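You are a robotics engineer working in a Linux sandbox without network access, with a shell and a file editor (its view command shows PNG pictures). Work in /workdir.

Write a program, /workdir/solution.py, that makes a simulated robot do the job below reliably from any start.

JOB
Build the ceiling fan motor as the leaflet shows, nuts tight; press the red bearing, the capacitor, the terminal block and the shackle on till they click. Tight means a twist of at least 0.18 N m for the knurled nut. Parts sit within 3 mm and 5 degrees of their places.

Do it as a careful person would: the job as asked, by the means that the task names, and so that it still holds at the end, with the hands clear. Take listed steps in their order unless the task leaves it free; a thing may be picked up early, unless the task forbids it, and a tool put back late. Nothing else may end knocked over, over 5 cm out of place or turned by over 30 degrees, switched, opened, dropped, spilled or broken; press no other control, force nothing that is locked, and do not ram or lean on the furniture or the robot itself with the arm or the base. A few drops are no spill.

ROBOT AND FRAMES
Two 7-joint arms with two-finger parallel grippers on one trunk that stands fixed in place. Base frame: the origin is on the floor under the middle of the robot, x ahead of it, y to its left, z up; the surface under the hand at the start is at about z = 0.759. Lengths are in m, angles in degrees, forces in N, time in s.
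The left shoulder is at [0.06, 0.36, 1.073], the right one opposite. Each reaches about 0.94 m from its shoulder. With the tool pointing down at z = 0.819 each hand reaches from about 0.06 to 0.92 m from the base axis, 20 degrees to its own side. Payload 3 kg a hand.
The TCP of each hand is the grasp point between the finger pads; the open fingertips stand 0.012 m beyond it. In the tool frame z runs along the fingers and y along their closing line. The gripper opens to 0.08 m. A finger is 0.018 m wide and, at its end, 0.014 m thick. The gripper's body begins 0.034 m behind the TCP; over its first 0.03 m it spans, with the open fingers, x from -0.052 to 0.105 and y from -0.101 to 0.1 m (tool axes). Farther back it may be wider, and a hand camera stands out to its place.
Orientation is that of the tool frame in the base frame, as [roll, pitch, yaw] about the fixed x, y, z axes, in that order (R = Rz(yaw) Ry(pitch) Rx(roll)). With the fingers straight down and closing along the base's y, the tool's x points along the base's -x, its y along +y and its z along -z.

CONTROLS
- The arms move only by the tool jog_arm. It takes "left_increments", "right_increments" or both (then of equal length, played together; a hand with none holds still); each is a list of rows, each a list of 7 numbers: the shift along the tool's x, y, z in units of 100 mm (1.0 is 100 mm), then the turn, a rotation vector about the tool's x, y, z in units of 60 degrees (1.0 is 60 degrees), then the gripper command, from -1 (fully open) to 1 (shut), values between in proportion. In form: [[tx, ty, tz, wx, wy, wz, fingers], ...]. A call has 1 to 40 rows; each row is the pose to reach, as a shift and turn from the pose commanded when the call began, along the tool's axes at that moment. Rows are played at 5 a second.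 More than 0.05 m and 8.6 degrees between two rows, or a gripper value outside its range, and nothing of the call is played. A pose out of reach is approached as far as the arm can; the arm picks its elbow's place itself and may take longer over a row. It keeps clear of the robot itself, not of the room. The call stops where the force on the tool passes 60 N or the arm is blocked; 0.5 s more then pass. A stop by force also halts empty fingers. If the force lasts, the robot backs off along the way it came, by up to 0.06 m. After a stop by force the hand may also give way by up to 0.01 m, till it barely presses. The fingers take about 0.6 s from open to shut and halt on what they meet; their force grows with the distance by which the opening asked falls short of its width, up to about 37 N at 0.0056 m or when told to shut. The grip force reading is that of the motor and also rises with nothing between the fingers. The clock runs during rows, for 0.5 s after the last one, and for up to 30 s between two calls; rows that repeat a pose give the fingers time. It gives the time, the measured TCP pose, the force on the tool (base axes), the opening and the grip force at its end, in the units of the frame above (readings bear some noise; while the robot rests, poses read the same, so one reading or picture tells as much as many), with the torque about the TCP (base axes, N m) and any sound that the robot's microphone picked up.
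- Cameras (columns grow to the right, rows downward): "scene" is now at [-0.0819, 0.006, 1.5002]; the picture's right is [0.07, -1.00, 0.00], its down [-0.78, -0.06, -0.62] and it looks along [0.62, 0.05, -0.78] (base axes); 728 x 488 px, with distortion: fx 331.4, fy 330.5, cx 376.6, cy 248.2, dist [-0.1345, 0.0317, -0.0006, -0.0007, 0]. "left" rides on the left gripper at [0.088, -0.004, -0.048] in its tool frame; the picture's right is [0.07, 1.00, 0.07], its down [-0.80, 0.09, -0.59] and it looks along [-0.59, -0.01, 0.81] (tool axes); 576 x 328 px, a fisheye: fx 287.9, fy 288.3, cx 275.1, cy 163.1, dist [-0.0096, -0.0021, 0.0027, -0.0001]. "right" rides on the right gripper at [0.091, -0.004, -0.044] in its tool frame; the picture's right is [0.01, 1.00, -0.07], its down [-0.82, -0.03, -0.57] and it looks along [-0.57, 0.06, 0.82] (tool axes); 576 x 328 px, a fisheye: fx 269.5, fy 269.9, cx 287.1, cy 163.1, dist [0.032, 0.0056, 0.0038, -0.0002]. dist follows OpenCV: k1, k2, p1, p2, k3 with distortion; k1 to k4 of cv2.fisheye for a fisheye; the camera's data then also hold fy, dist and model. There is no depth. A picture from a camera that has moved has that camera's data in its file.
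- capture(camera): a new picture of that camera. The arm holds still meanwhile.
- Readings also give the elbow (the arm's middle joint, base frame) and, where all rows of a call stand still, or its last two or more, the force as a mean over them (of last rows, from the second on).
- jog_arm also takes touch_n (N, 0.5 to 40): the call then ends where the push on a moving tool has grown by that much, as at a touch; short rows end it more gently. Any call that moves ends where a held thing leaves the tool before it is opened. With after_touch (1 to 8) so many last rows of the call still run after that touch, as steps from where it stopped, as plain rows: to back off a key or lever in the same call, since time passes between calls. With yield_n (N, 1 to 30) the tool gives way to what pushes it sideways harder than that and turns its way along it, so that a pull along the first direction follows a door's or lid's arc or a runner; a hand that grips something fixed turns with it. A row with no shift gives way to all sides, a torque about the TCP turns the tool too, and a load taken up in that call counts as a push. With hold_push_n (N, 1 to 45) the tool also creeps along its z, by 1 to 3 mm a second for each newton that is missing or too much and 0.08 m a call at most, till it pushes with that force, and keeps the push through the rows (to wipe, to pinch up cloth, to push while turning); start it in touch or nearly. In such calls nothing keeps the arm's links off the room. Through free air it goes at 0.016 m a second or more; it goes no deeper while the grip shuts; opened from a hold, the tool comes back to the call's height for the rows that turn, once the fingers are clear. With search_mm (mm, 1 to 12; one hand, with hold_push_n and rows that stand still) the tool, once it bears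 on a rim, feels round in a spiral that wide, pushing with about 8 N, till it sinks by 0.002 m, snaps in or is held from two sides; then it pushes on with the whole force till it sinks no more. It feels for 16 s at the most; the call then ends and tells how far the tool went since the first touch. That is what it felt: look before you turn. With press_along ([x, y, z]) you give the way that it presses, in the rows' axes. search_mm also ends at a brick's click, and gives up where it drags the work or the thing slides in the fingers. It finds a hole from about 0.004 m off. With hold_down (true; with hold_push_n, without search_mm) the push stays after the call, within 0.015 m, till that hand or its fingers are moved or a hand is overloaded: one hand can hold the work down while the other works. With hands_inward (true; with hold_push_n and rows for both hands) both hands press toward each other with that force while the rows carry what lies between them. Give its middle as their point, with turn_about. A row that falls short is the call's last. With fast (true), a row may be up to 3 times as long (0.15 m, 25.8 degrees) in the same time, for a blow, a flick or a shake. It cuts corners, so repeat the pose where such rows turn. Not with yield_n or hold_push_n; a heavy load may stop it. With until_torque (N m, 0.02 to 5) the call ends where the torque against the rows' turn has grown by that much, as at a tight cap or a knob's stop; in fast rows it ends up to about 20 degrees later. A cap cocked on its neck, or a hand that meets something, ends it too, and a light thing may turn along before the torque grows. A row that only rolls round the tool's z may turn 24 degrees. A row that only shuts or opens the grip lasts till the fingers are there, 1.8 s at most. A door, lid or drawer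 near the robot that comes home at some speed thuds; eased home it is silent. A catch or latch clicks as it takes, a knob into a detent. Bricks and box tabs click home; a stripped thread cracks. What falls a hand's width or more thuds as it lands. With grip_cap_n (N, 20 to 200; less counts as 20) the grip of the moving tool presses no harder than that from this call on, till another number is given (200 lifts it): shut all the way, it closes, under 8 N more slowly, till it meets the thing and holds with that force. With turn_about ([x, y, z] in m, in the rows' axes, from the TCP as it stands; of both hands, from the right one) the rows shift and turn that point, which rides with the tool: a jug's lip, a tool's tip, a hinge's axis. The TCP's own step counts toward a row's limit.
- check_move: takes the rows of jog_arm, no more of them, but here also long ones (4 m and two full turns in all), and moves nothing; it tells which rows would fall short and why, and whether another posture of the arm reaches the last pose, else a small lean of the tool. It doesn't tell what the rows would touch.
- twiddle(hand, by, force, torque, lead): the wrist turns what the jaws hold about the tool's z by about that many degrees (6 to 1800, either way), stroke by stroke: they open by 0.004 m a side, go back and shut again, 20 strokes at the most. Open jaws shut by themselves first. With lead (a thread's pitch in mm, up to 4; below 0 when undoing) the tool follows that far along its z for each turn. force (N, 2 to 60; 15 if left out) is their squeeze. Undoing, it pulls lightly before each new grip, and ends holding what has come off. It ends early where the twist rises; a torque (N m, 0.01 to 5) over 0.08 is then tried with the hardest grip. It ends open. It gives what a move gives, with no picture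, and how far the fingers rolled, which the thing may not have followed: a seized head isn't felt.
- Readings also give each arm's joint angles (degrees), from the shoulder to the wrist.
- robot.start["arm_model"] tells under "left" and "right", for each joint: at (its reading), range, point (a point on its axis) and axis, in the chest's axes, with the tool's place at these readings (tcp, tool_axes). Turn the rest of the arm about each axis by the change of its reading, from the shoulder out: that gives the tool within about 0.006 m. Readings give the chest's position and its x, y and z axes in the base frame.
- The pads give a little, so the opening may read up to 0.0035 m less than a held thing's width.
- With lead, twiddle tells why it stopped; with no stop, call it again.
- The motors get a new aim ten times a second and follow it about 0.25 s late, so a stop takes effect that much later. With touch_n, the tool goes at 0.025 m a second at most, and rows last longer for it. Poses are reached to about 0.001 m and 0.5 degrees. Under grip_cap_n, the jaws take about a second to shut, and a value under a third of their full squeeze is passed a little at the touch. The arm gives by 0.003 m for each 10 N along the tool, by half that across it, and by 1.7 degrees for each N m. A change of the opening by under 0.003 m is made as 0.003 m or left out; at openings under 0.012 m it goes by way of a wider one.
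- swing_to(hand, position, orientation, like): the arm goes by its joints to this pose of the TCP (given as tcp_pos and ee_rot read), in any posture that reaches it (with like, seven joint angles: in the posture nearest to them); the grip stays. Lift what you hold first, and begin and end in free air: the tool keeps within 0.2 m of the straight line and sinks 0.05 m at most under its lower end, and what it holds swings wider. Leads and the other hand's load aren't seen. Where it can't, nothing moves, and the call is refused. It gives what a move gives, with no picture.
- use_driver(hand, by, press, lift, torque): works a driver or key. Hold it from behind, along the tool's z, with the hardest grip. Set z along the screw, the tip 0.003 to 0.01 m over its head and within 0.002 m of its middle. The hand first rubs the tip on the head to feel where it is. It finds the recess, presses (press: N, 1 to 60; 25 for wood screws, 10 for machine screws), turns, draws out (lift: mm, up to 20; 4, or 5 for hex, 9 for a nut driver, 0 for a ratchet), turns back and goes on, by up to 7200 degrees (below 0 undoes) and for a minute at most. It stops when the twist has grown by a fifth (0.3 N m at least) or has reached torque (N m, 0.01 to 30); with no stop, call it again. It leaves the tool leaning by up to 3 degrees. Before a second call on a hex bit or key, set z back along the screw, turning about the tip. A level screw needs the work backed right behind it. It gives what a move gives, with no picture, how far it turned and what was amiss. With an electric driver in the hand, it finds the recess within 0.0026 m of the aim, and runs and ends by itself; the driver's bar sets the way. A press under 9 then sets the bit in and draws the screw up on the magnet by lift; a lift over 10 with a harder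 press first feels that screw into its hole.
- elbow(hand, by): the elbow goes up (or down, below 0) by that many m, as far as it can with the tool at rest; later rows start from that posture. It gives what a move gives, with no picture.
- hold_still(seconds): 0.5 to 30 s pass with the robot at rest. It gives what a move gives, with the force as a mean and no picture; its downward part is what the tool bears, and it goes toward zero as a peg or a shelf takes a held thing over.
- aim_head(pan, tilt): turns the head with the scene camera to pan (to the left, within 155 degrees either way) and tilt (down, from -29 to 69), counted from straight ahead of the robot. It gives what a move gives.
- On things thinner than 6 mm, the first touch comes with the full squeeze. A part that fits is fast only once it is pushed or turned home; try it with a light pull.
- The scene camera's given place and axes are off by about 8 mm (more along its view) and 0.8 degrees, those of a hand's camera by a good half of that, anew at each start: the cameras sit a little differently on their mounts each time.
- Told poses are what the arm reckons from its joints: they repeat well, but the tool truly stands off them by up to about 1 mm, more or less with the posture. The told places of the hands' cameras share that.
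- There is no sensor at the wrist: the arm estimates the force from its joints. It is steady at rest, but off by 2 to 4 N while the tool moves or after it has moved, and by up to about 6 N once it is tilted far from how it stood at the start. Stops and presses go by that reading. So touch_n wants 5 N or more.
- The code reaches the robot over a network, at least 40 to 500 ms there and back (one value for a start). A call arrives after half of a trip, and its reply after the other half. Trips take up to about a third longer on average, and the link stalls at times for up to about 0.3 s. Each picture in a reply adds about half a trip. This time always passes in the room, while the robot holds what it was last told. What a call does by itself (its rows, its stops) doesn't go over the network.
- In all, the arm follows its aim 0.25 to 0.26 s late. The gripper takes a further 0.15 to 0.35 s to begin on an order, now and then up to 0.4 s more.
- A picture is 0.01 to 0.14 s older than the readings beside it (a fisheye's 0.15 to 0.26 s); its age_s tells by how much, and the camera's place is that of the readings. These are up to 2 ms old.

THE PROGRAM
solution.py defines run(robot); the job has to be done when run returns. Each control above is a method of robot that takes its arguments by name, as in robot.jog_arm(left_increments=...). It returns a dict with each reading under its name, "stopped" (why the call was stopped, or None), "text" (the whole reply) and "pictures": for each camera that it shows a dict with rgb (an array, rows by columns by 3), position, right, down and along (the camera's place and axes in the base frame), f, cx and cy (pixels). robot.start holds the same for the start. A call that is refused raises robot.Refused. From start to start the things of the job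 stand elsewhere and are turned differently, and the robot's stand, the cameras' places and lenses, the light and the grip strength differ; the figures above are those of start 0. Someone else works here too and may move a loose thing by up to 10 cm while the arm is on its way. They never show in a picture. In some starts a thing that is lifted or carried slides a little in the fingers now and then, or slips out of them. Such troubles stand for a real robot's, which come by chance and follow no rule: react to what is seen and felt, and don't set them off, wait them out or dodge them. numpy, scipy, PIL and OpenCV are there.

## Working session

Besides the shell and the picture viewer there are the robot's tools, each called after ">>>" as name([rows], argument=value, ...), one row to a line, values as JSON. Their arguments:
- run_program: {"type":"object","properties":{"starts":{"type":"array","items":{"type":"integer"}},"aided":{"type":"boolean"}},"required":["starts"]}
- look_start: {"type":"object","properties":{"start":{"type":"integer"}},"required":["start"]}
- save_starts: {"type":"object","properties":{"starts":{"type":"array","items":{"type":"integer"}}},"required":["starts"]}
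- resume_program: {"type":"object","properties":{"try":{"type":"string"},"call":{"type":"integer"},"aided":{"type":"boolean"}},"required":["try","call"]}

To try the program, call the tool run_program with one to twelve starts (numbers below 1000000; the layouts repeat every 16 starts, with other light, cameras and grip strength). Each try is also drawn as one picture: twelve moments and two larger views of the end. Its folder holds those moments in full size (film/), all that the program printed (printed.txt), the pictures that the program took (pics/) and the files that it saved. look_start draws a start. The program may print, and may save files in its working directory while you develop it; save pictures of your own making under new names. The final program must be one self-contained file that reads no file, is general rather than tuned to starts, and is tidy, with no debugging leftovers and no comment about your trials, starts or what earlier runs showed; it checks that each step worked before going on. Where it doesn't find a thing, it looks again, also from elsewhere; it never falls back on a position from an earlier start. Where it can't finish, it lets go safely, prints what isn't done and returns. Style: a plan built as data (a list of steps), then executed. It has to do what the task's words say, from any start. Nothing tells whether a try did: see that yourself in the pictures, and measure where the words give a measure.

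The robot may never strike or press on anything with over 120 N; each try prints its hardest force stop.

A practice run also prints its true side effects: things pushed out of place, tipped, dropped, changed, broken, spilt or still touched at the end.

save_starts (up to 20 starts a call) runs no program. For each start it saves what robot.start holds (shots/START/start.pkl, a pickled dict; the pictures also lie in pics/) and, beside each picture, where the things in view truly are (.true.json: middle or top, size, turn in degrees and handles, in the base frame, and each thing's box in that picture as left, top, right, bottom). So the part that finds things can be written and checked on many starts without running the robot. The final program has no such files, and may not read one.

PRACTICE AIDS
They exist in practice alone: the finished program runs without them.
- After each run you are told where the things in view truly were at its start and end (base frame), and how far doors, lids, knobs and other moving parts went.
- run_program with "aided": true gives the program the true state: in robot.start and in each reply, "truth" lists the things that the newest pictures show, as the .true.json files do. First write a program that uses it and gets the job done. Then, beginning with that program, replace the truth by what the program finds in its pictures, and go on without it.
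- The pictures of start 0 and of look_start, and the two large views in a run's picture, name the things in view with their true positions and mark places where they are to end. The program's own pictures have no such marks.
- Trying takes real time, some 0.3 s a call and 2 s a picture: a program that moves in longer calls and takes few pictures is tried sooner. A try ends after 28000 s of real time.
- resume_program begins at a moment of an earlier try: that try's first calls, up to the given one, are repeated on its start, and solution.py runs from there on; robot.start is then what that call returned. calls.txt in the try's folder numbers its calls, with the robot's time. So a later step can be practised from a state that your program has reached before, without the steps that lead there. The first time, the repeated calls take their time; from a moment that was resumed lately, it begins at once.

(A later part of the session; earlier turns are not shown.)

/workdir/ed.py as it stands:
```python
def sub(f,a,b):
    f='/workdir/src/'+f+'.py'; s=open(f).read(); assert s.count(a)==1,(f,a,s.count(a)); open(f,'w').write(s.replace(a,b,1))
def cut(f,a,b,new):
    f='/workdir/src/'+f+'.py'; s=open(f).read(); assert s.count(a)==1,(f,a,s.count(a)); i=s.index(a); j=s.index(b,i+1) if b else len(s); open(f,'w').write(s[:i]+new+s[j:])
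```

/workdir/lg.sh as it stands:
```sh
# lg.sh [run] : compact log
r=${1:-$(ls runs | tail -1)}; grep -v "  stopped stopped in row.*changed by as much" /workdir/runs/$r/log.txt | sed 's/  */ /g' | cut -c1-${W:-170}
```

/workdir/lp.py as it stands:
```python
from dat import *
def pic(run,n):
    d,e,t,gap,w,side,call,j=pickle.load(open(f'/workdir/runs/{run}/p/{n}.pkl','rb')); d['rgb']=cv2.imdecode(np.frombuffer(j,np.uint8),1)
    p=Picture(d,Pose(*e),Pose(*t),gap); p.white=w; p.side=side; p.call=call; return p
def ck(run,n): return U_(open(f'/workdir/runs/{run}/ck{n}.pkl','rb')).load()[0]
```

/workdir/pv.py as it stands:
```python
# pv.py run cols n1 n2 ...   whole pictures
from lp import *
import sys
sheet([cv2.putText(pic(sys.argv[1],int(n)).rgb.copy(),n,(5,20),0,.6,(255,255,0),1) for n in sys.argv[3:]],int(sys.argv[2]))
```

>>> resume_program(try="027_start0", call=461, aided=true)

```text
start 0: the program ran to its end; ended at 3623 s after 1685 calls; force stops 0; side effects: none; picture: runs/034_start0/film.png
truly, at the start (base frame, m): rotor ring middle [0.569, -0.259, 0.776], turned -96.0 degrees; rewound stator middle [0.555, -0.429, 0.828], turned -96.0 degrees; brass spacer middle [0.443, -0.31, 0.773], turned -96.0 degrees; blue sealed bearing middle [0.449, -0.255, 0.773], turned -96.0 degrees; upper motor cover middle [0.51, 0.423, 0.787], turned -36.0 degrees; red fibre washer middle [0.567, 0.161, 0.777], turned 171.0 degrees; red fibre washer middle [0.557, 0.118, 0.777], turned -160.0 degrees; red fibre washer middle [0.52, 0.168, 0.777], turned 171.0 degrees; red fibre washer middle [0.51, 0.12, 0.777], turned -15.0 degrees; black nylon collar middle [0.357, -0.503, 0.771], turned -64.0 degrees; capacitor carrier middle [0.377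, -0.243, 0.786], turned -96.0 degrees; red sealed bearing middle [0.455, -0.195, 0.773], turned -96.0 degrees; knurled nut middle [0.409, 0.229, 0.779], turned 176.0 degrees; knurled nut middle [0.355, 0.126, 0.779], turned 67.0 degrees; knurled nut middle [0.367, 0.192, 0.779], turned -47.0 degrees; knurled nut middle [0.368, 0.151, 0.779], turned -144.0 degrees
truly, at the end (base frame, m): rewound stator middle [0.476, -0.036, 0.847], turned -100.0 degrees; upper motor cover middle [0.476, -0.036, 0.831], turned -97.0 degrees; red fibre washer middle [0.403, -0.093, 0.819], turned -158.0 degrees; red fibre washer middle [0.548, 0.02, 0.819], turned -137.0 degrees; red fibre washer middle [0.532, -0.108, 0.819], turned 118.0 degrees; red fibre washer middle [0.419, 0.036, 0.819], turned -40.0 degrees; black nylon collar middle [0.476, -0.036, 0.857], turned -41.0 degrees; capacitor carrier middle [0.476, -0.036, 0.875], turned -75.0 degrees; knurled nut middle [0.533, -0.109, 0.831], turned 141.0 degrees; knurled nut middle [0.548, 0.02, 0.831], turned 50.0 degrees; knurled nut middle [0.419, 0.036, 0.831], turned -84.0 degrees; knurled nut middle [0.403, -0.093, 0.831], turned -158.0 degrees; can capacitor middle [0.422, -0.365, 0.782], turned -41.0 degrees; terminal block middle [0.466, 0.001, 0.877], turned -75.0 degrees; hanging shackle middle [0.447, -0.47, 0.78], turned -156.0 degrees; wound stator middle [0.744, 0.308, 0.9], turned 126.0 degrees
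truly, parts that move: right pause button slides from 0 (shut) to 4 (open) mm: -0 at the start, -0 to -0 on the way, -0 at the end; right start button slides from 0 (shut) to 4 (open) mm: -0 at the start, -0 to -0 on the way, -0 at the end; left start button slides from 0 (shut) to 4 (open) mm: -0 at the start, -0 to -0 on the way, -0 at the end; right emergency stop head turns from 0 (shut) to 45 (open) degrees: -0 at the start, -0 to -0 on the way, -0 at the end; right emergency stop slides from 0 (shut) to 5 (open) mm: -0 at the start, -0 to -0 on the way, -0 at the end
press on the capacitor: the capacitor did not go in
press on the capacitor: the capacitor did not go in
press on the capacitor: the capacitor did not go in
press on the capacitor: the capacitor did not go in
press on the capacitor: the capacitor did not go in
press on the capacitor: the capacitor did not go in
Not done: press on the capacitor; press on the shackle
sounds 1570:snap | notes ['702:SLID 0.27 (-0.2 0.0 0.0) 1.74 0.22', '1691:SLID 0.35 (0.5 0.0 0.1) 0.00 0.30', '1880:SLID 0.33 (0.2 0.1 2.1) -2.60 0.09', '1975:SLID 0.16 (0.8 -0.5 3.8) 2.60 0.13'] | maxF 8 pics 151 cpu 78
```

```bash
cd /workdir; W=150 sh lg.sh | grep -v " motor \| hover \| looks \| in hand\| examine\|  guide" | sed 's/ q \[\[.*//' | head -170
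```

```text
 470 784 p4 plan washer left cost 14.74 pitch 0.00 open 35.00 yaws -352.48 -35.82 tilts 0.00 0.00 rise 9.41
 477 798 p5 gripped True 15.80 18.00 (-0.2 0.5 0.1)
 486 813 p7 lower 7 (0.2 -0.4 0.1) F (0.6 0.6 0.1) 
 496 827 p9 inspect 0.46 0.43 (0.1 -0.4 0.8) tilt 9.75 yaw -0.27 TRUE d[-0.9, 0.7, -0.9] yaw 119.0 tilt 0 z [0.818, 0.82]
 496 827 p9 ==== done 8 put on washer 1
 504 841 p11 plan washer left cost 24.76 pitch 8.00 open 35.00 yaws -20.25 -45.82 tilts 8.00 8.00 rise 8.24
 512 856 p12 gripped True 16.60 18.00 (0.1 0.5 -0.2)
 519 866 p14 lower 7 (-0.6 -0.3 -0.4) F (-0.3 -2.5 -0.3) 
 529 880 p16 inspect 0.55 0.54 (-0.8 -0.1 0.4) tilt 8.74 yaw -0.29 TRUE d[-0.4, -0.0, -0.4] yaw -38.0 tilt 0 z [0.818, 0.82]
 529 880 p16 ==== done 9 put on washer 2
 535 890 p18 plan washer left cost 23.30 pitch 4.00 open 29.00 yaws -164.81 -145.60 tilts 4.00 4.00 rise 8.67
 542 907 p19 gripped True 16.60 18.00 (-0.1 -0.3 0.1)
 550 918 p21 lower 7 (0.1 -0.3 9.9) F (1.7 -0.7 0.5) 
 552 921 p21 lower 7 (0.4 0.2 10.5) F (2.3 -0.4 -0.4) 
 554 925 p21 lower 7 (-0.3 -0.1 0.6) F (2.2 -2.2 0.5) 
 564 941 p23 inspect 0.46 0.46 (-0.7 0.2 1.3) tilt 10.14 yaw -0.17 TRUE d[0.6, -0.5, -1.3] yaw -137.0 tilt 0 z [0.818, 0.82]
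 564 941 p23 ==== done 10 put on washer 3
 571 952 p25 plan washer left cost 10.23 pitch 0.00 open 35.00 yaws -350.80 -315.53 tilts 0.00 0.00 rise 9.41
 578 966 p26 gripped True 15.80 18.00 (0.6 0.6 0.0)
 586 980 p28 lower 7 (-0.3 -0.1 8.8) F (1.1 0.6 -0.4) 
 588 983 p28 lower 7 (0.6 0.0 9.7) F (1.1 0.4 -0.3) 
 590 987 p28 lower 7 (-0.1 0.0 9.2) F (1.2 1.4 0.7) 
 592 990 p28 lower 7 (0.1 -0.3 8.8) F (0.3 0.6 -0.7) 
 594 994 p28 lower 7 (0.1 -0.2 0.1) F (0.2 -0.9 0.8) 
 605 1011 p30 inspect 0.47 0.46 (-0.8 0.4 1.4) tilt 8.83 yaw -0.11 TRUE d[-0.3, 0.5, -1.5] yaw -157.0 tilt 0 z [0.818, 0.82]
 605 1011 p30 ==== done 11 put on washer 4
 612 1023 p32 plan nut right cost 9.07 pitch 0.00 open 42.00 yaws -297.56 -296.00 tilts 0.00 0.00 rise 0.00
 627 1052 p35 gripped True 24.80 25.00 (-0.4 -0.1 0.1)
 638 1070 p37 lower 7 (-0.2 0.2 1.0) F (-0.1 0.2 1.4) 
 648 1084 p39 inspect 0.58 0.60 (-0.3 -0.3 0.4) tilt 2.22 yaw 0.10 TRUE d[-0.2, 0.7, -0.7] yaw 176.0 tilt 0 z [0.826, 0.849]
 648 1084 p39 ==== done 12 put on nut 1
 656 1098 p41 plan nut left cost 2.91 pitch 15.00 open 42.00 yaws -49.99 -55.52 tilts 15.00 15.00 rise 0.00
 668 1118 p44 gripped True 25.20 25.00 (-0.2 0.4 -0.2)
 675 1128 p46 lower 7 (0.0 -0.5 1.0) F (0.0 -1.1 -1.2) 
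 685 1143 p48 inspect 0.65 0.66 (-0.1 0.1 0.9) tilt 1.15 yaw 1.14 TRUE d[0.6, -0.1, -1.3] yaw -52.0 tilt 0 z [0.826, 0.849]
 685 1143 p48 ==== done 13 put on nut 2
 691 1153 p50 plan nut left cost 7.61 pitch 15.00 open 42.00 yaws -108.81 -105.80 tilts 15.00 15.00 rise 0.00
 697 1164 p51 gripped True 25.20 25.00 (-0.2 -0.2 -0.2)
 702 1171 p53 SLID 0.27 (-0.2 0.0 0.0) 1.74 0.22
 708 1181 p53 lower 7 (-0.4 0.1 1.2) F (0.6 1.8 -1.8) 
 718 1196 p55 inspect 0.61 0.61 (-0.4 -0.1 0.5) tilt 1.52 yaw 0.73 TRUE d[0.2, -0.2, -0.8] yaw 72.0 tilt 0 z [0.826, 0.849]
 718 1196 p55 ==== done 14 put on nut 3
 724 1206 p57 plan nut right cost 4.06 pitch 0.00 open 42.00 yaws -289.33 -285.87 tilts 0.00 0.00 rise 0.00
 740 1236 p60 gripped True 25.20 25.00 (0.0 -0.2 -0.2)
 749 1250 p62 lower 7 (0.3 0.3 1.3) F (-1.0 0.0 2.1) 
 759 1264 p64 inspect 0.73 0.73 (0.0 -0.4 0.5) tilt 1.20 yaw 0.23 TRUE d[0.4, -0.2, -0.9] yaw -142.0 tilt 0 z [0.826, 0.849]
 759 1264 p64 ==== done 15 put on nut 4
 844 1418 p66 run down 1800 -0.07
 931 1570 p68 run down 1800 0.27
1016 1729 p70 run down 1800 0.19
1105 1887 p72 run down 1800 -0.08
1129 1929 p74 run down 2100 -0.20
1162 1987 p76 run down 2100 0.32
1187 2033 p78 run down 2100 0.28
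1213 2081 p80 run down 2100 -0.08
1238 2116 p82 tight 2172 -0.11 [0.18, -0.01, 0.03, -0.02, 0.1, 0.05, 0.18, 0.13, 0.32] 
1268 2163 p84 loose 0.30 [-0.01, -0.05, -0.07, -0.01, 0.08, 0.06, -0.03, 0.06, 0.12, 0.13, 0.25]
1274 2171 p84 tight 2204 0.35 [0.21, 0.3] 
1303 2214 p86 loose 0.28 [-0.07, 0.05, -0.05, 0.1, 0.08, 0.13, 0.27, 0.3, 0.2, 0.19, 0.12]
1318 2232 p86 loose 0.32 [-0.04, 0.24, 0.21, -0.02, -0.01, 0.27, 0.04, -0.03, 0.19, 0.3, 0.17]
1324 2240 p86 tight 2292 0.27 [-0.04, 0.45] 
1354 2287 p88 tight 2172 -0.06 [-0.01, -0.01, 0.0, 0.0, -0.09, 0.04, 0.11, 0.1, 0.32] 
1380 2324 p90 tight 2252 0.05 [0.26, 0.28, 0.11, -0.02, -0.18, 0.21, 0.06, -0.17, 0.06, 0.34] 
1404 2361 p92 tight 2252 0.28 [0.11, 0.14, 0.22, 0.17, -0.03, 0.43] 
1427 2397 p94 tight 2340 0.36 [-0.19, 0.12, -0.03, -0.12, -0.19, 0.32] 
1456 2442 p96 tight 2236 0.04 [-0.08, 0.17, 0.25, 0.27, 0.13, -0.05, -0.07, 0.31] 
1458 2445 p96 ==== done 16 tighten the nuts
1468 2460 p98 plan collar right cost 7.81 pitch 30.00 open 49.00 yaws -306.25 -305.48 tilts 15.07 30.00 rise 5.76
1474 2470 p100 guide stator (0.5 0.1 0.0) 0.01
1483 2486 p101 gripped True 28.80 32.00 (0.1 -0.7 -0.4)
1491 2506 p103 lower 20 (-0.1 0.6 0.2) F (2.3 0.5 0.7) 
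1501 2521 p105 inspect 0.56 0.56 (-0.3 0.1 -0.9) tilt 0.29 yaw 0.05 TRUE d[0.1, 0.3, 0.8] yaw -58.0 tilt 0 z [0.85, 0.864]
1501 2521 p105 guide stator (0.2 -0.1 0.0) -0.01
1501 2521 p105 ==== done 17 slide on the collar
1508 2533 p107 plan carrier right cost 4.57 pitch 15.00 open 43.60 yaws -276.05 -275.19 tilts 16.92 15.00 rise 0.00
1514 2544 p108 gripped True 25.90 26.60 (0.7 -0.5 0.3)
1523 2561 p110 lower 20 (0.0 0.2 1.4) F (0.1 -0.4 4.4) 
1533 2575 p112 inspect 0.63 0.63 (-0.5 -0.5 0.5) tilt 0.60 yaw 0.92 TRUE d[-0.1, -0.1, -0.9] yaw -95.0 tilt 0 z [0.864, 0.885]
1533 2575 p112 guide stator (-0.2 0.1 0.0) 0.00
1533 2575 p112 ==== done 18 slide on the carrier
1539 2586 p114 plan terminal block right cost 17.52 pitch 45.00 open 42.40 yaws -332.66 -274.27 tilts 45.00 45.00 rise 0.00
1545 2598 p115 gripped True 31.00 31.40 (-0.1 0.3 0.6)
1553 2612 p117 lower 7 (0.2 -0.0 1.4) F (-1.2 -1.8 2.4) 
1563 2628 p119 inspect 0.50 0.53 (-0.8 -0.2 1.4) tilt 3.02 yaw 2.20 TRUE d[0.3, -0.2, -1.3] yaw -93.0 tilt 3 z [0.867, 0.887]
1563 2628 p119 guide carrier (-0.2 -0.4 0.0) 1.00
1570 2641 p119 ~ ['heard: snap']
1570 2641 p119 press 7.70 -0.17 heard: snap
1578 2652 p121 inspect 0.39 0.40 (-1.2 -0.1 -0.4) tilt 2.37 yaw -0.47 TRUE d[-0.3, -0.2, -0.5] yaw -93.0 tilt 3 z [0.866, 0.886]
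1578 2652 p121 guide carrier (0.0 0.2 0.0) 0.48
1578 2652 p121 ==== done 19 press on the terminal block
1584 2661 p123 plan capacitor right cost 11.00 pitch 45.00 open 44.00 yaws -314.47 -292.77 tilts 45.11 45.00 rise 0.00
1591 2675 p124 gripped True 25.60 27.00 (0.0 0.1 0.2)
1605 2697 p126 lower 7 (0.6 -0.4 8.2) F (0.0 0.8 1.7) 
1607 2700 p126 lower 7 (-0.3 -0.2 8.2) F (-0.7 1.5 2.0) 
1609 2704 p126 lower 7 (0.3 -0.3 8.5) F (0.5 -0.1 1.2) 
1611 2707 p126 lower 7 (-0.2 0.4 8.1) F (-1.0 1.0 1.0) 
1613 2710 p126 lower 7 (-0.5 0.2 8.9) F (-0.1 0.8 2.0) 
1615 2713 p126 lower 7 (0.7 -0.3 8.8) F (-0.8 0.1 1.1) 
1617 2717 p126 lower 7 (0.2 -0.1 8.6) F (-0.5 -0.1 0.1) 
1619 2720 p126 lower 7 (0.0 0.2 7.7) F (-1.0 1.0 0.5) 
1621 2724 p126 lower 7 (-0.5 0.6 6.7) F (-0.4 1.8 1.5) 
1623 2727 p126 lower 7 (0.4 -0.1 6.3) F (-2.4 2.2 2.6) 
1625 2731 p126 lower 7 (-0.2 -0.3 6.4) F (-1.9 2.4 1.6) 
1627 2734 p126 lower 7 (-0.1 -0.5 8.5) F (-1.2 -0.8 2.2) 
1629 2737 p126 lower 7 (-0.0 0.1 8.9) F (-0.4 -0.7 0.0) 
1631 2741 p126 lower 7 (0.6 -0.3 7.6) F (-0.6 2.6 -0.4) 
1633 2744 p126 lower 7 (-0.7 -0.2 9.2) F (-1.3 0.2 -0.5) 
1635 2747 p126 lower 7 (0.1 0.4 8.2) F (-1.0 1.0 -0.1) 
1637 2751 p126 lower 7 (-0.1 -0.1 7.9) F (-1.6 1.5 2.3) 
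1639 2754 p126 lower 7 (0.1 -0.2 9.2) F (-0.9 1.9 0.2) 
1641 2758 p126 lower 7 (0.4 0.0 7.6) F (-1.5 0.1 0.3) 
1643 2761 p126 lower 7 (-0.6 0.3 7.5) F (-1.8 0.7 0.5) 
1645 2764 p126 lower 7 (0.5 0.1 6.8) F (-0.5 0.7 0.5) 
1647 2768 p126 lower 7 (-0.3 -0.1 7.7) F (-1.7 0.3 0.0) 
1649 2772 p126 lower 7 (0.1 0.3 6.3) F (-0.8 0.2 1.1) 
1651 2775 p126 lower 7 (-0.4 0.1 8.3) F (-0.4 0.3 0.8) 
1653 2778 p126 lower 7 (0.1 -0.5 8.9) F (-1.2 -0.6 0.4) 
1655 2782 p126 lower 7 (0.4 0.4 7.9) F (-0.3 0.4 0.9) 
1657 2785 p126 lower 7 (-0.1 0.9 7.3) F (0.8 1.6 1.4) 
1659 2788 p126 lower 7 (0.2 0.3 7.1) F (-1.3 0.4 2.6) 
1661 2792 p126 lower 7 (-0.4 -0.9 7.5) F (-1.2 0.0 1.1) 
1663 2795 p126 lower 7 (0.0 -0.3 8.0) F (0.2 1.4 -0.5) 
1668 2807 p126 lower 7 (-0.1 -0.6 2.2) F (-2.0 -1.0 3.5) 
1671 2811 p126 TROUBLE press on the capacitor the capacitor did not go in ['attempt', 'do', 'fetch', 'insert']
1680 2824 p128 plan capacitor right cost 16.88 pitch 75.00 open 44.00 yaws -311.87 -272.77 tilts 15.24 75.00 rise 3.26
1686 2836 p129 gripped True 25.60 27.00 (0.4 -0.5 0.3)
1691 2844 p131 SLID 0.35 (0.5 0.0 0.1) 0.00 0.30
1700 2857 p131 lower 7 (-0.4 -0.5 4.7) F (-1.5 1.7 0.3) 
1702 2860 p131 lower 7 (0.4 -0.5 4.6) F (-1.9 2.2 -0.7) 
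1704 2864 p131 lower 7 (-0.2 0.0 5.1) F (0.0 0.4 2.0) 
1706 2867 p131 lower 7 (0.5 0.4 4.6) F (-1.3 0.4 1.7) 
1708 2870 p131 lower 7 (0.2 -0.3 4.9) F (-0.1 0.4 1.6) 
1710 2874 p131 lower 7 (-0.5 0.7 4.7) F (0.2 3.1 1.7) 
1712 2877 p131 lower 7 (-0.1 0.7 3.3) F (-1.7 3.9 2.3) 
1714 2880 p131 lower 7 (0.3 0.2 3.4) F (-2.8 3.5 2.4) 
1716 2884 p131 lower 7 (1.0 -0.3 3.3) F (-1.7 3.3 1.7) 
1718 2887 p131 lower 7 (0.5 -0.2 3.6) F (-2.9 3.0 0.6) 
1720 2890 p131 lower 7 (0.3 -0.4 3.9) F (-1.5 2.5 0.9) 
1722 2894 p131 lower 7 (-0.2 -0.9 5.1) F (-2.6 0.5 -0.7) 
1724 2897 p131 lower 7 (-0.1 -0.3 5.6) F (-2.8 0.5 0.1) 
1726 2900 p131 lower 7 (0.6 0.2 5.2) F (-1.6 0.8 -0.9) 
1728 2904 p131 lower 7 (0.4 -0.0 4.7) F (-2.3 1.5 -0.2) 
1730 2907 p131 lower 7 (-0.5 0.3 4.6) F (-1.3 -0.2 0.3) 
1732 2911 p131 lower 7 (0.2 0.8 3.5) F (-0.6 1.5 1.9) 
1734 2914 p131 lower 7 (0.8 0.5 3.4) F (-0.5 2.3 2.2) 
1736 2918 p131 lower 7 (0.5 0.3 3.1) F (-0.4 0.9 1.0) 
1738 2921 p131 lower 7 (0.2 -0.4 3.7) F (-1.2 1.3 1.0) 
1740 2924 p131 lower 7 (-0.0 -1.0 4.9) F (-0.4 -0.6 1.1) 
1742 2927 p131 lower 7 (-0.3 0.9 6.4) F (-0.8 1.5 -1.0) 
1744 2931 p131 lower 7 (-0.4 0.4 6.2) F (-1.9 0.3 -0.3) 
1746 2934 p131 lower 7 (0.4 1.0 3.7) F (-0.3 1.4 1.7) 
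1748 2938 p131 lower 7 (0.7 -0.1 3.7) F (-1.5 0.4 1.9) 
1750 2941 p131 lower 7 (0.2 0.0 3.6) F (-0.4 1.0 2.2) 
1752 2945 p131 lower 7 (0.0 -0.2 4.2) F (-0.7 1.4 -0.5) 
1754 2948 p131 lower 7 (0.6 0.7 3.7) F (-0.9 1.5 2.3) 
1756 2952 p131 lower 7 (-0.4 0.1 3.4) F (-1.3 2.1 2.0) 
1758 2955 p131 lower 7 (-0.4 -1.1 4.7) F (-1.7 0.1 0.7) 
1763 2966 p131 lower 7 (-0.9 0.7 1.8) F (-1.3 -1.1 1.0) 
1766 2970 p131 TROUBLE press on the capacitor the capacitor did not go in ['attempt', 'do', 'fetch', 'insert']
1773 2980 p133 plan capacitor right cost 16.99 pitch 45.00 open 44.00 yaws -313.10 -292.77 tilts 45.03 45.00 rise 0.00
1781 2994 p134 gripped True 25.60 27.00 (-0.2 -0.0 -0.1)
1795 3016 p136 lower 7 (-0.1 -0.2 6.2) F (-1.0 0.0 1.9) 
1797 3019 p136 lower 7 (-0.1 -0.3 7.5) F (0.1 0.0 1.3) 
1799 3023 p136 lower 7 (0.1 -0.2 7.1) F (-0.4 1.6 0.3) 
1801 3026 p136 lower 7 (-0.3 0.3 7.5) F (0.8 0.3 1.3) 
1803 3030 p136 lower 7 (0.9 0.5 6.3) F (-1.2 1.8 1.6) 
1805 3033 p136 lower 7 (-0.3 -0.1 6.1) F (0.0 0.8 2.1) 
1807 3036 p136 lower 7 (-0.7 -0.7 7.4) F (-0.3 1.2 0.1) 
1809 3040 p136 lower 7 (0.6 0.2 8.1) F (-0.7 0.5 0.9) 
1811 3043 p136 lower 7 (-0.1 -0.3 7.8) F (-1.5 -0.1 0.1) 
```

```bash
cd /workdir; for r in 027_start0 028_start0 032_start0 033_start0 034_start0; do echo $r; ls -l --time-style=+%T runs/$r/p/1.pkl runs/$r/ck*.pkl runs/$r/log.txt runs/$r/film.png | awk '{print $6,$7}' | sort | sed 's/runs.*start0.//' | tr '\n' ' '; echo; done; ls -l --time-style=+%T solution.py e2.py; uptime; nproc
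```

```text
027_start0
00:00:00 film.png 19:13:43 p/1.pkl 19:16:24 ck1.pkl 19:18:02 ck2.pkl 19:19:04 ck3.pkl 19:21:05 ck4.pkl 19:22:13 ck5.pkl 19:25:02 ck6.pkl 19:26:35 ck7.pkl 19:26:42 log.txt 
028_start0
00:00:00 film.png 19:57:20 p/1.pkl 20:01:37 ck8.pkl 20:13:02 log.txt 
032_start0
00:00:00 film.png 20:56:05 p/1.pkl 20:57:20 ck8.pkl 20:59:19 log.txt 
033_start0
00:00:00 film.png 21:04:46 p/1.pkl 21:10:11 ck9.pkl 21:11:27 ck10.pkl 21:12:57 ck11.pkl 21:14:41 ck12.pkl 21:18:13 log.txt 
034_start0
00:00:00 film.png 00:17:13 log.txt 21:38:39 p/1.pkl 21:39:52 ck8.pkl 21:41:01 ck9.pkl 21:42:37 ck10.pkl 21:44:25 ck11.pkl 21:46:04 ck12.pkl 21:47:22 ck13.pkl 21:48:38 ck14.pkl 21:50:07 ck15.pkl 22:56:33 ck16.pkl 22:58:20 ck17.pkl 22:59:47 ck18.pkl 23:01:34 ck19.pkl 
-rw-r--r-- 1 agent agent   3712 21:38:11 e2.py
-rw-r--r-- 1 agent agent 102193 21:38:11 solution.py
 00:20:57 up 10:26,  0 users,  load average: 0.00, 0.00, 0.00
2
```

```bash
cd /workdir
cat exp/e12.py | head -60; for r in 019 021 022 023; do echo == $r; head -c 2200 runs/${r}_start0/printed.txt; done
```

```text
def run(robot):
    R,L=setup(robot); A=L
    A.swing(top(B0.pos).at_height(.97)); grip(A,0); out=[]
    A.move(top(B0.apply([-.04,0,.15])))
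    for r in (24,27,32,40,48,56,62,66,70,73,76,78,80,83):
        g=top(B0.apply([-(r+9)*MM,0,0]),0); 
        if r<60: g=top(B0.apply([-(r+9)*MM,0,0]),-180)
        if r in (24,62): A.move(A.aim.at_height(.97)); A.swing(g.at_height(.97))
        A.move(g.at_height(.856),5*MM,touch_n=8); settle(A,g.at_height(.856)); A.move(A.aim.at_height(.825),1*MM,touch_n=6)
        out.append((r,float(round(A.pose.pos[2]*1000-12-812,1)),A.torque[:2].tolist())); A.move(A.aim.at_height(.856))
    print(out); A.move(A.aim.at_height(.97))
== 019
2 0.3 False 20 -0.13 False
2 0.4 True 60 0.25 False
2 0.5 True 60 0.09 False
2 0.6 False 25 0.22 False
5 0.5 True 60 0.07 False
5 0.6 True 59 0.27 False
5 0.7 True 60 0.3 False
20 0.5 True 60 0.18 False
20 0.6 True 59 0.22 False
20 0.7 True 60 0.32 False
20 0.9 True 60 0.2 False
0 [(40, np.float64(34.1)), (60, np.float64(34.3)), (80, np.float64(34.4)), (90, np.float64(34.1)), (95, np.float64(34.2)), (100, np.float64(37.1)), (104, np.float64(42.2)), (108, None)]
15 [(40, np.float64(33.9)), (80, np.float64(34.5)), (95, np.float64(35.0)), (102, np.float64(44.2))]
-15 [(40, np.float64(33.6)), (80, np.float64(34.3)), (95, np.float64(34.1)), (102, np.float64(40.9))]
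22 [(40, np.float64(38.3)), (80, np.float64(38.2)), (95, np.float64(51.4))]
-22 [(40, np.float64(37.3)), (80, np.float64(35.1)), (95, np.float64(37.0))]
27 [(40, None), (90, None)]
-27 [(40, None), (90, None)]
-40 [(0, np.float64(44.5)), (25, None), (40, None), (55, None), (70, None), (-25, None), (-40, None), (-55, None), (-70, None)]
0 [(-80, np.float64(34.3)), (-90, np.float64(34.5)), (-95, np.float64(34.2)), (-100, np.float64(37.6)), (-104, np.float64(40.8)), (-108, None)]
== 021
[(24, 18.1, [-0.07, 0.11]), (27, 18.0, [-0.03, 0.03]), (32, 18.3, [0.09, 0.12]), (40, 18.1, [0.0, 0.13]), (48, 18.2, [-0.05, 0.05]), (56, 18.2, [0.02, 0.04]), (62, 18.3, [-0.03, 0.08]), (66, 18.2, [0.02, 0.18]), (70, 15.5, [-0.11, 0.15]), (73, 12.5, [0.2, 0.12]), (76, 9.6, [0.04, 0.12]), (78, 7.6, [0.08, 0.1]), (80, 6.1, [-0.21, 0.03]), (83, 6.2, [0.03, 0.21])]
== 022
{'stopped': None, 'text': 'every row is in reach', 'every row is in reach': '', 'truth': [{'name': 'rotor ring', 'centre': [0.569, -0.259, 0.776], 'size': [0.152, 0.152, 0.016], 'yaw': -96.0, 'tilt': 0, 'foot_top_z': [0.768, 0.784]}, {'name': 'rewound stator', 'centre': [0.555, -0.429, 0.828], 'size': [0.127, 0.127, 0.119], 'yaw': -96.0, 'tilt': 0, 'foot_top_z': [0.768, 0.887]}, {'name': 'brass spacer', 'centre': [0.443, -0.31, 0.773], 'size': [0.023, 0.023, 0.011], 'yaw': -96.0, 'tilt': 0, 'foot_top_z': [0.768, 0.779]}, {'name': 'blue sealed bearing', 'centre': [0.449, -0.255, 0.773], 'size': [0.035, 0.035, 0.01], 'yaw': -96.0, 'tilt': 0, 'foot_top_z': [0.768, 0.778]}, {'name': 'upper motor cover', 'centre': [0.51, 0.423, 0.787], 'size': [0.206, 0.206, 0.038], 'yaw': -36.0, 'tilt': 0, 'foot_top_z': [0.768, 0.806]}, {'name': 'red fibre washer', 'centre': [0.567, 0.161, 0.777], 'size': [0.018, 0.018, 0.002], 'yaw': 171.0, 'tilt':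 0, 'foot_top_z': [0.776, 0.778]}, {'name': 'red fibre washer', 'centre': [0.557, 0.118, 0.777], 'size': [0.018, 0.018, 0.002], 'yaw': -160.0, 'tilt': 0, 'foot_top_z': [0.776, 0.778]}, {'name': 'red fibre washer', 'centre': [0.52, 0.168, 0.777], 'size': [0.018, 0.018, 0.002], 'yaw': 171.0, 'tilt': 0, 'foot_top_z': [0.776, 0.778]}, {'name': 'red fibre washer', 'centre': [0.51, 0.12, 0.777], 'size': [0.018, 0.018, 0.002], 'yaw': -15.0, 'tilt': 0, 'foot_top_z': [0.776, 0.778]}, {'name': 'black nylon collar', 'centre': [0.357, -0.503, 0.771], 'size': [0.032, 0.032, 0.014], 'yaw': -64.0, 'tilt': 21, 'foot_top_z': [0.757, 0.786]}, {'name': 'capacitor carrier', 'centre': [0.377, -0.243, 0.786], 'size': [0.108, 0.042, 0.021], 'yaw': -96.0, 'tilt': 0, 'foot_top_z': [0.776, 0.797]}, {'name': 'red sealed bearing', 'centre': [0.455, -0.195, 0.773], 'size': [0.035, 0.035, 0.01], 'yaw': -96.0, 'tilt': 0, 'foot_top_z': [0.768, 0.778]}, {'name': 'knurled nut', 'centre': [0.409, 0.229, 0.779], 'size': [0.026, 0.026, 0.023], 'yaw': 176.0, 'tilt': 0, 'foot_top_z': [0.768, 0.791]}, {'name': 'knurled nut', 'centre': [0.355, 0.126, 0.779], 'size': [0.026, 0.026, 0.023], 'yaw': 67.0, 'tilt': 0, 'foot_top_z': [0.768, 0.791]}, {'name': 'knurled nut', 'centre': [0== 023
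[ 0.0865 -0.0034 -0.0498] [-0.59 -0.02  0.81]
0 [(-70, None), (-62, None), (-55, 45.3), (30, 43.9), (40, None), (50, None), (60, None), (70, None), (80, 56.2), (90, 49.4), (100, 48.3), (108, 60.3), (114, 69.3), (120, None), (126, None), (134, None)]
22 [(60, None), (95, None)]
-22 [(60, None), (95, None)]
30 [(95, None)]
-30 [(95, None)]
38 [(95, None)]
-38 [(95, None)]
```

```bash
cd /workdir; for r in 016 017 018; do echo == $r; head -c 1500 runs/${r}_start0/printed.txt | sed 's/np.float64//g'; echo; done; grep -h "until_torque" exp/*.py | cut -c1-220; python pv.py 034_start0 3 120 121 126 131 136 141; W=150 sh lg.sh 034_start0 | grep -v "lower 7" | tail -32 | cut -c1-130
```

```text
== 016
s t383.4 [417.   34.8 849. ] F [ 1.1 -0.6  0.3] T [0.23 0.13 0.08] gap24.8 gf 37.2 stopped in row 14 (left hand): the force on the tool changed []
0 0 t386.2 79.5 [416.7  34.1 848.6] [-1.3 -3.2  0.5] -0.01 None
1 100 t392.1 79.0 [416.6  34.2 848.4] [-1.7 -3.   0.5] 0.0 None
2 200 t397.9 79.4 [416.7  34.7 848.3] [ 1.1  0.5 -0.6] -0.06 None
3 300 t403.6 79.2 [416.7  34.6 847.9] [0.9 0.9 0.3] 0.01 None
4 400 t409.9 79.3 [416.8  35.  847.8] [2.4 0.7 0.6] -0.01 None
5 500 t415.5 79.4 [416.8  34.9 847.4] [2.  1.4 1.1] -0.03 None
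6 600 t421.1 79.3 [416.8  34.6 847.1] [ 0.4  0.5 -0.6] -0.02 None
7 700 t426.7 79.3 [416.7  35.1 846.8] [ 0.6  0.2 -0.4] 0.05 None
8 800 t432.2 79.3 [416.7  35.  846.6] [1.5 1.4 1. ] -0.04 None
9 900 t438.4 79.3 [416.9  34.7 846.2] [ 0.3 -0.1  0.9] 0.0 None
10 1000 t444.2 79.3 [416.9  34.9 846.1] [1.4 1.1 0.5] -0.01 None
11 1100 t449.7 79.4 [417.   34.9 845.9] [ 2.   0.2 -0.3] 0.03 None
12 1200 t455.2 79.3 [416.6  34.9 845.3] [ 0.6  0.2 -0.6] -0.1 None
13 1300 t460.7 79.3 [416.7  35.1 845. ] [0.3 1.3 0.6] -0.01 None
14 1400 t466.5 79.3 [416.7  35.4 844.6] [ 0.2 -0.8  0.7] 0.03 None
15 1500 t472.6 79.4 [416.8  34.9 844.6] [ 1.5 -0.2  0. ] -0.15 None
16 1600 t478.3 79.3 [416.4  35.2 843.9] [0.6 0.  0.4] -0.07 None
17 1700 t484.5 79.3 [416.7  35.3 844. ] [0.1 0.9 1.1] -0.06 None
18 1800 t490.3 79.4 [416.5  35.1 843.2] [ 0.8 -0.3 -0.2] -0.07 None
19 1900 t496.0 79.4 [416.7  34.9 843. ] [ 1.5 -1.1  0.1] -0.07 None
20 2000 t501.4 79.1 [416.7  34.9 842.8] [ 0.6 -0
== 017
s t517.6 [417.3  35.1 842.6] F [-0.3  0.7  0. ] T [-0.01 -0.06 -0.06] gap24.5 gf 37.1  []
159.4 lag 0.3 -0.1 -0.4 24.5 False  cover -6.0 2 [0.809, 0.857] asher 123.0 2 [0.817, 0.819] d nut 25.0 0 [0.819, 0.842]
156.4 lag 0.1 -0.01 -0.5 24.5 False  cover -6.0 2 [0.809, 0.858] asher 123.0 2 [0.817, 0.819] d nut 22.0 0 [0.819, 0.842]
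153.4 lag 0.1 -0.01 -0.4 24.5 False  cover -6.0 2 [0.809, 0.858] asher 123.0 2 [0.817, 0.819] d nut 19.0 0 [0.819, 0.842]
150.4 lag 0.1 0.0 -1.0 24.5 False  cover -6.0 2 [0.809, 0.858] asher 123.0 2 [0.817, 0.819] d nut 16.0 0 [0.819, 0.842]
147.4 lag 0.0 0.03 0.0 24.5 False  cover -6.0 2 [0.809, 0.859] asher 123.0 2 [0.817, 0.819] d nut 13.0 0 [0.819, 0.842]
144.4 lag 0.1 -0.05 0.3 24.5 False  cover -6.0 2 [0.809, 0.859] asher 123.0 2 [0.817, 0.819] d nut 10.0 0 [0.819, 0.842]
141.4 lag 0.0 -0.09 0.0 24.5 False  cover -6.0 2 [0.809, 0.859] asher 123.0 2 [0.817, 0.819] d nut 7.0 0 [0.819, 0.842]
138.4 lag 0.3 -0.08 0.1 24.5 False  cover -6.0 2 [0.809, 0.859] asher 123.0 2 [0.817, 0.819] d nut 4.0 0 [0.819, 0.842]
135.4 lag 0.2 -0.01 -0.1 24.5 False  cover -6.0 3 [0.809, 0.859] asher 123.0 2 [0.817, 0.819] d nut 1.0 0 [0.819, 0.842]
132.4 lag 0.3 -0.05 0.0 24.5 False  cover -6.0 3 [0.809, 0.86] asher 123.0 2 [0.817, 0.819] d nut -2.0 0 [0.819, 0.842]
129.4 lag 0.2 -0.11 0.6 24.5 False  cover -6.0 3 [0.809, 0.86] asher 123.0 3 [0.816, 0.819] d nut -5.0 0 [0.819, 0.842]
126.4 lag 0.3 -0.02 0.0 24.5 False  cover -6.0 3 [0.808, 0.86] asher 123.0 3 [0.816
== 018
washer [567.8 160.6 776. ] 0.5 0.0 [0.66]
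washer t375.2 [568.5 160.3 784.6] F [0.8 0.2 0.2] T [ 0.01  0.07 -0.01] gap16.6 gf 36.8  []
touch t388.3 [ 533.9 -108.1  837. ] F [ 0.4 -0.4  1.5] T [0.06 0.08 0.07] gap15.8 gf 36.9 stopped in row 14 (left hand): the force on the tool changed []
washer [556.8 118.5 776. ] 2.8 0.0 [0.63]
washer t412.0 [557.8 119.  787.4] F [ 2.6  9.5 24.5] T [-2.68  0.5   0.02] gap15.8 gf 37.2  []
touch t422.5 [546.1  22.  846.9] F [1.5 0.6 1. ] T [0.06 0.2  0.08] gap15.8 gf 37.5 stopped in row 5 (left hand): the force on the tool changed  []
washer [510.2 120.7 776. ] -0.5 0.0 [0.65]
washer t448.6 [511.1 121.2 785.8] F [ 1.9  4.2 12.8] T [-1.29  0.26  0.06] gap16.6 gf 37.1  []
touch t463.1 [404.9 -94.8 830. ] F [ 0.3  0.1 -0.7] T [0.04 0.1  0.12] gap16.6 gf 37.3 stopped in row 22 (left hand): the force on the tool changed []
nut [410.2 229.6 768. ] 0.0 0.0 [0.]
nut t487.9 [410.  230.4 789.7] F [0.7 0.6 0.9] T [0.01 0.05 0.06] gap0.0 gf 28.9  []
touch t502.3 [ 534.7 -107.5  848.4] F [ 1.  -0.6  0.2] T [ 0.04  0.09 -0.02] gap0.0 gf 27.8 stopped in row 17 (left hand): the force on the tool changed []
nut [367.5 192.5 768. ] 0.8 0.0 [0.48]
nut t527.9 [367.1 192.8 791.2] F [1.2 0.7 0.1] T [-0.06  0.05 -0.03] gap24.5 gf 36.8  []
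touch t540.7 [416.5  35.1 849.1] F [ 1.5  0.9 -0.6] T [-0.07  0.21  0.11] gap24.5 gf 37.2 stopped in row 14 (left hand): the force on the tool changed []
nut [356.1 125.7 768. ] -0.7 0.0 [0.59]
nut t563.1 [356.  125.6 790.6] F [1.  
            ok=A.follow([at(a,total[k]+a) for a in np.arange(100,0,-slow)[::-1]],until_torque=.3)
        ok=A.follow([at(a) for a in np.arange(60,0,-step)[::-1]],until_torque=tq)
        ok=L.follow([at(a,total+a) for a in (20,40,60,80,100)],until_torque=.25)
1687 2836 p130 looks (1.7 -0.2 -1.1)
1691 2844 p131 SLID 0.35 (0.5 0.0 0.1) 0.00 0.30
1766 2970 p131 TROUBLE press on the capacitor the capacitor did not go in ['attempt', 'do', 'fetch', 'insert']
1773 2980 p133 examine capacitor 0.58 (422.0 -363.0 781.5) tilt 90.00 yaw -41.14 change (0.4 -0.5 -0.0)
1773 2980 p133 plan capacitor right cost 16.99 pitch 45.00 open 44.00 yaws -313.10 -292.77 tilts 45.03 45.00 rise 0.00
1777 2986 p134 hover 0.57 (0.0 0.2 0.0) 0.13 (-0.1 0.3 0.0)
1781 2994 p134 gripped True 25.60 27.00 (-0.2 -0.0 -0.1)
1782 2994 p135 looks (0.9 -0.1 -1.4)
1786 3002 p136 in hand 0.53 (0.0 0.0 0.0) 0.00 0.46
1861 3130 p136 TROUBLE press on the capacitor the capacitor did not go in ['attempt', 'do', 'fetch', 'insert']
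1869 3142 p138 examine capacitor 0.60 (421.2 -361.5 781.6) tilt 90.00 yaw -40.72 change (0.2 0.7 -2.7)
1869 3142 p138 plan capacitor right cost 22.87 pitch 75.00 open 44.00 yaws -311.22 -272.77 tilts 15.11 75.00 rise 3.26
1872 3147 p139 hover 0.50 (0.1 0.1 0.0) 0.08 (0.2 0.2 0.0)
1875 3154 p139 gripped True 25.60 27.00 (-0.3 -0.0 -0.2)
1876 3154 p140 looks (1.6 -0.2 -0.9)
1880 3161 p141 SLID 0.33 (0.2 0.1 2.1) -2.60 0.09
1955 3288 p141 TROUBLE press on the capacitor the capacitor did not go in ['attempt', 'do', 'fetch', 'insert']
1962 3297 p143 examine capacitor 0.61 (420.9 -363.3 781.5) tilt 90.00 yaw -40.49 change (-2.4 -1.9 1.6)
1962 3297 p143 plan capacitor right cost 22.02 pitch 75.00 open 44.00 yaws -132.47 -42.77 tilts 16.69 75.00 rise 0.00
1965 3306 p144 hover 0.36 (-0.1 -0.0 0.0) 0.04 (-1.2 -0.5 0.0)
1969 3315 p144 gripped True 25.60 27.00 (-0.1 0.2 -0.1)
1970 3315 p145 looks (1.3 -0.4 -1.1)
1975 3327 p146 SLID 0.16 (0.8 -0.5 3.8) 2.60 0.13
2046 3453 p146 TROUBLE press on the capacitor the capacitor did not go in ['attempt', 'do', 'fetch', 'insert']
2053 3466 p148 examine capacitor 0.54 (422.5 -364.7 781.5) tilt 90.00 yaw -40.92 change (1.9 -1.9 0.6)
2053 3466 p148 plan capacitor right cost 23.00 pitch 45.00 open 44.00 yaws -311.77 -292.77 tilts 45.01 45.00 rise 0.00
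2058 3474 p149 hover 0.58 (-0.0 0.1 0.0) -0.13 (-0.0 0.1 0.0)
2061 3482 p149 gripped True 25.90 27.00 (-0.6 0.3 -0.2)
2062 3482 p150 looks (1.7 -0.4 -1.0)
2066 3489 p151 in hand 0.57 (0.0 0.0 0.0) 0.00 0.50
2137 3610 p151 TROUBLE press on the capacitor the capacitor did not go in ['attempt', 'do', 'fetch', 'insert']
2146 3623 p151 END [('lower housing', [475.9, -36.3, 822.3])]
```

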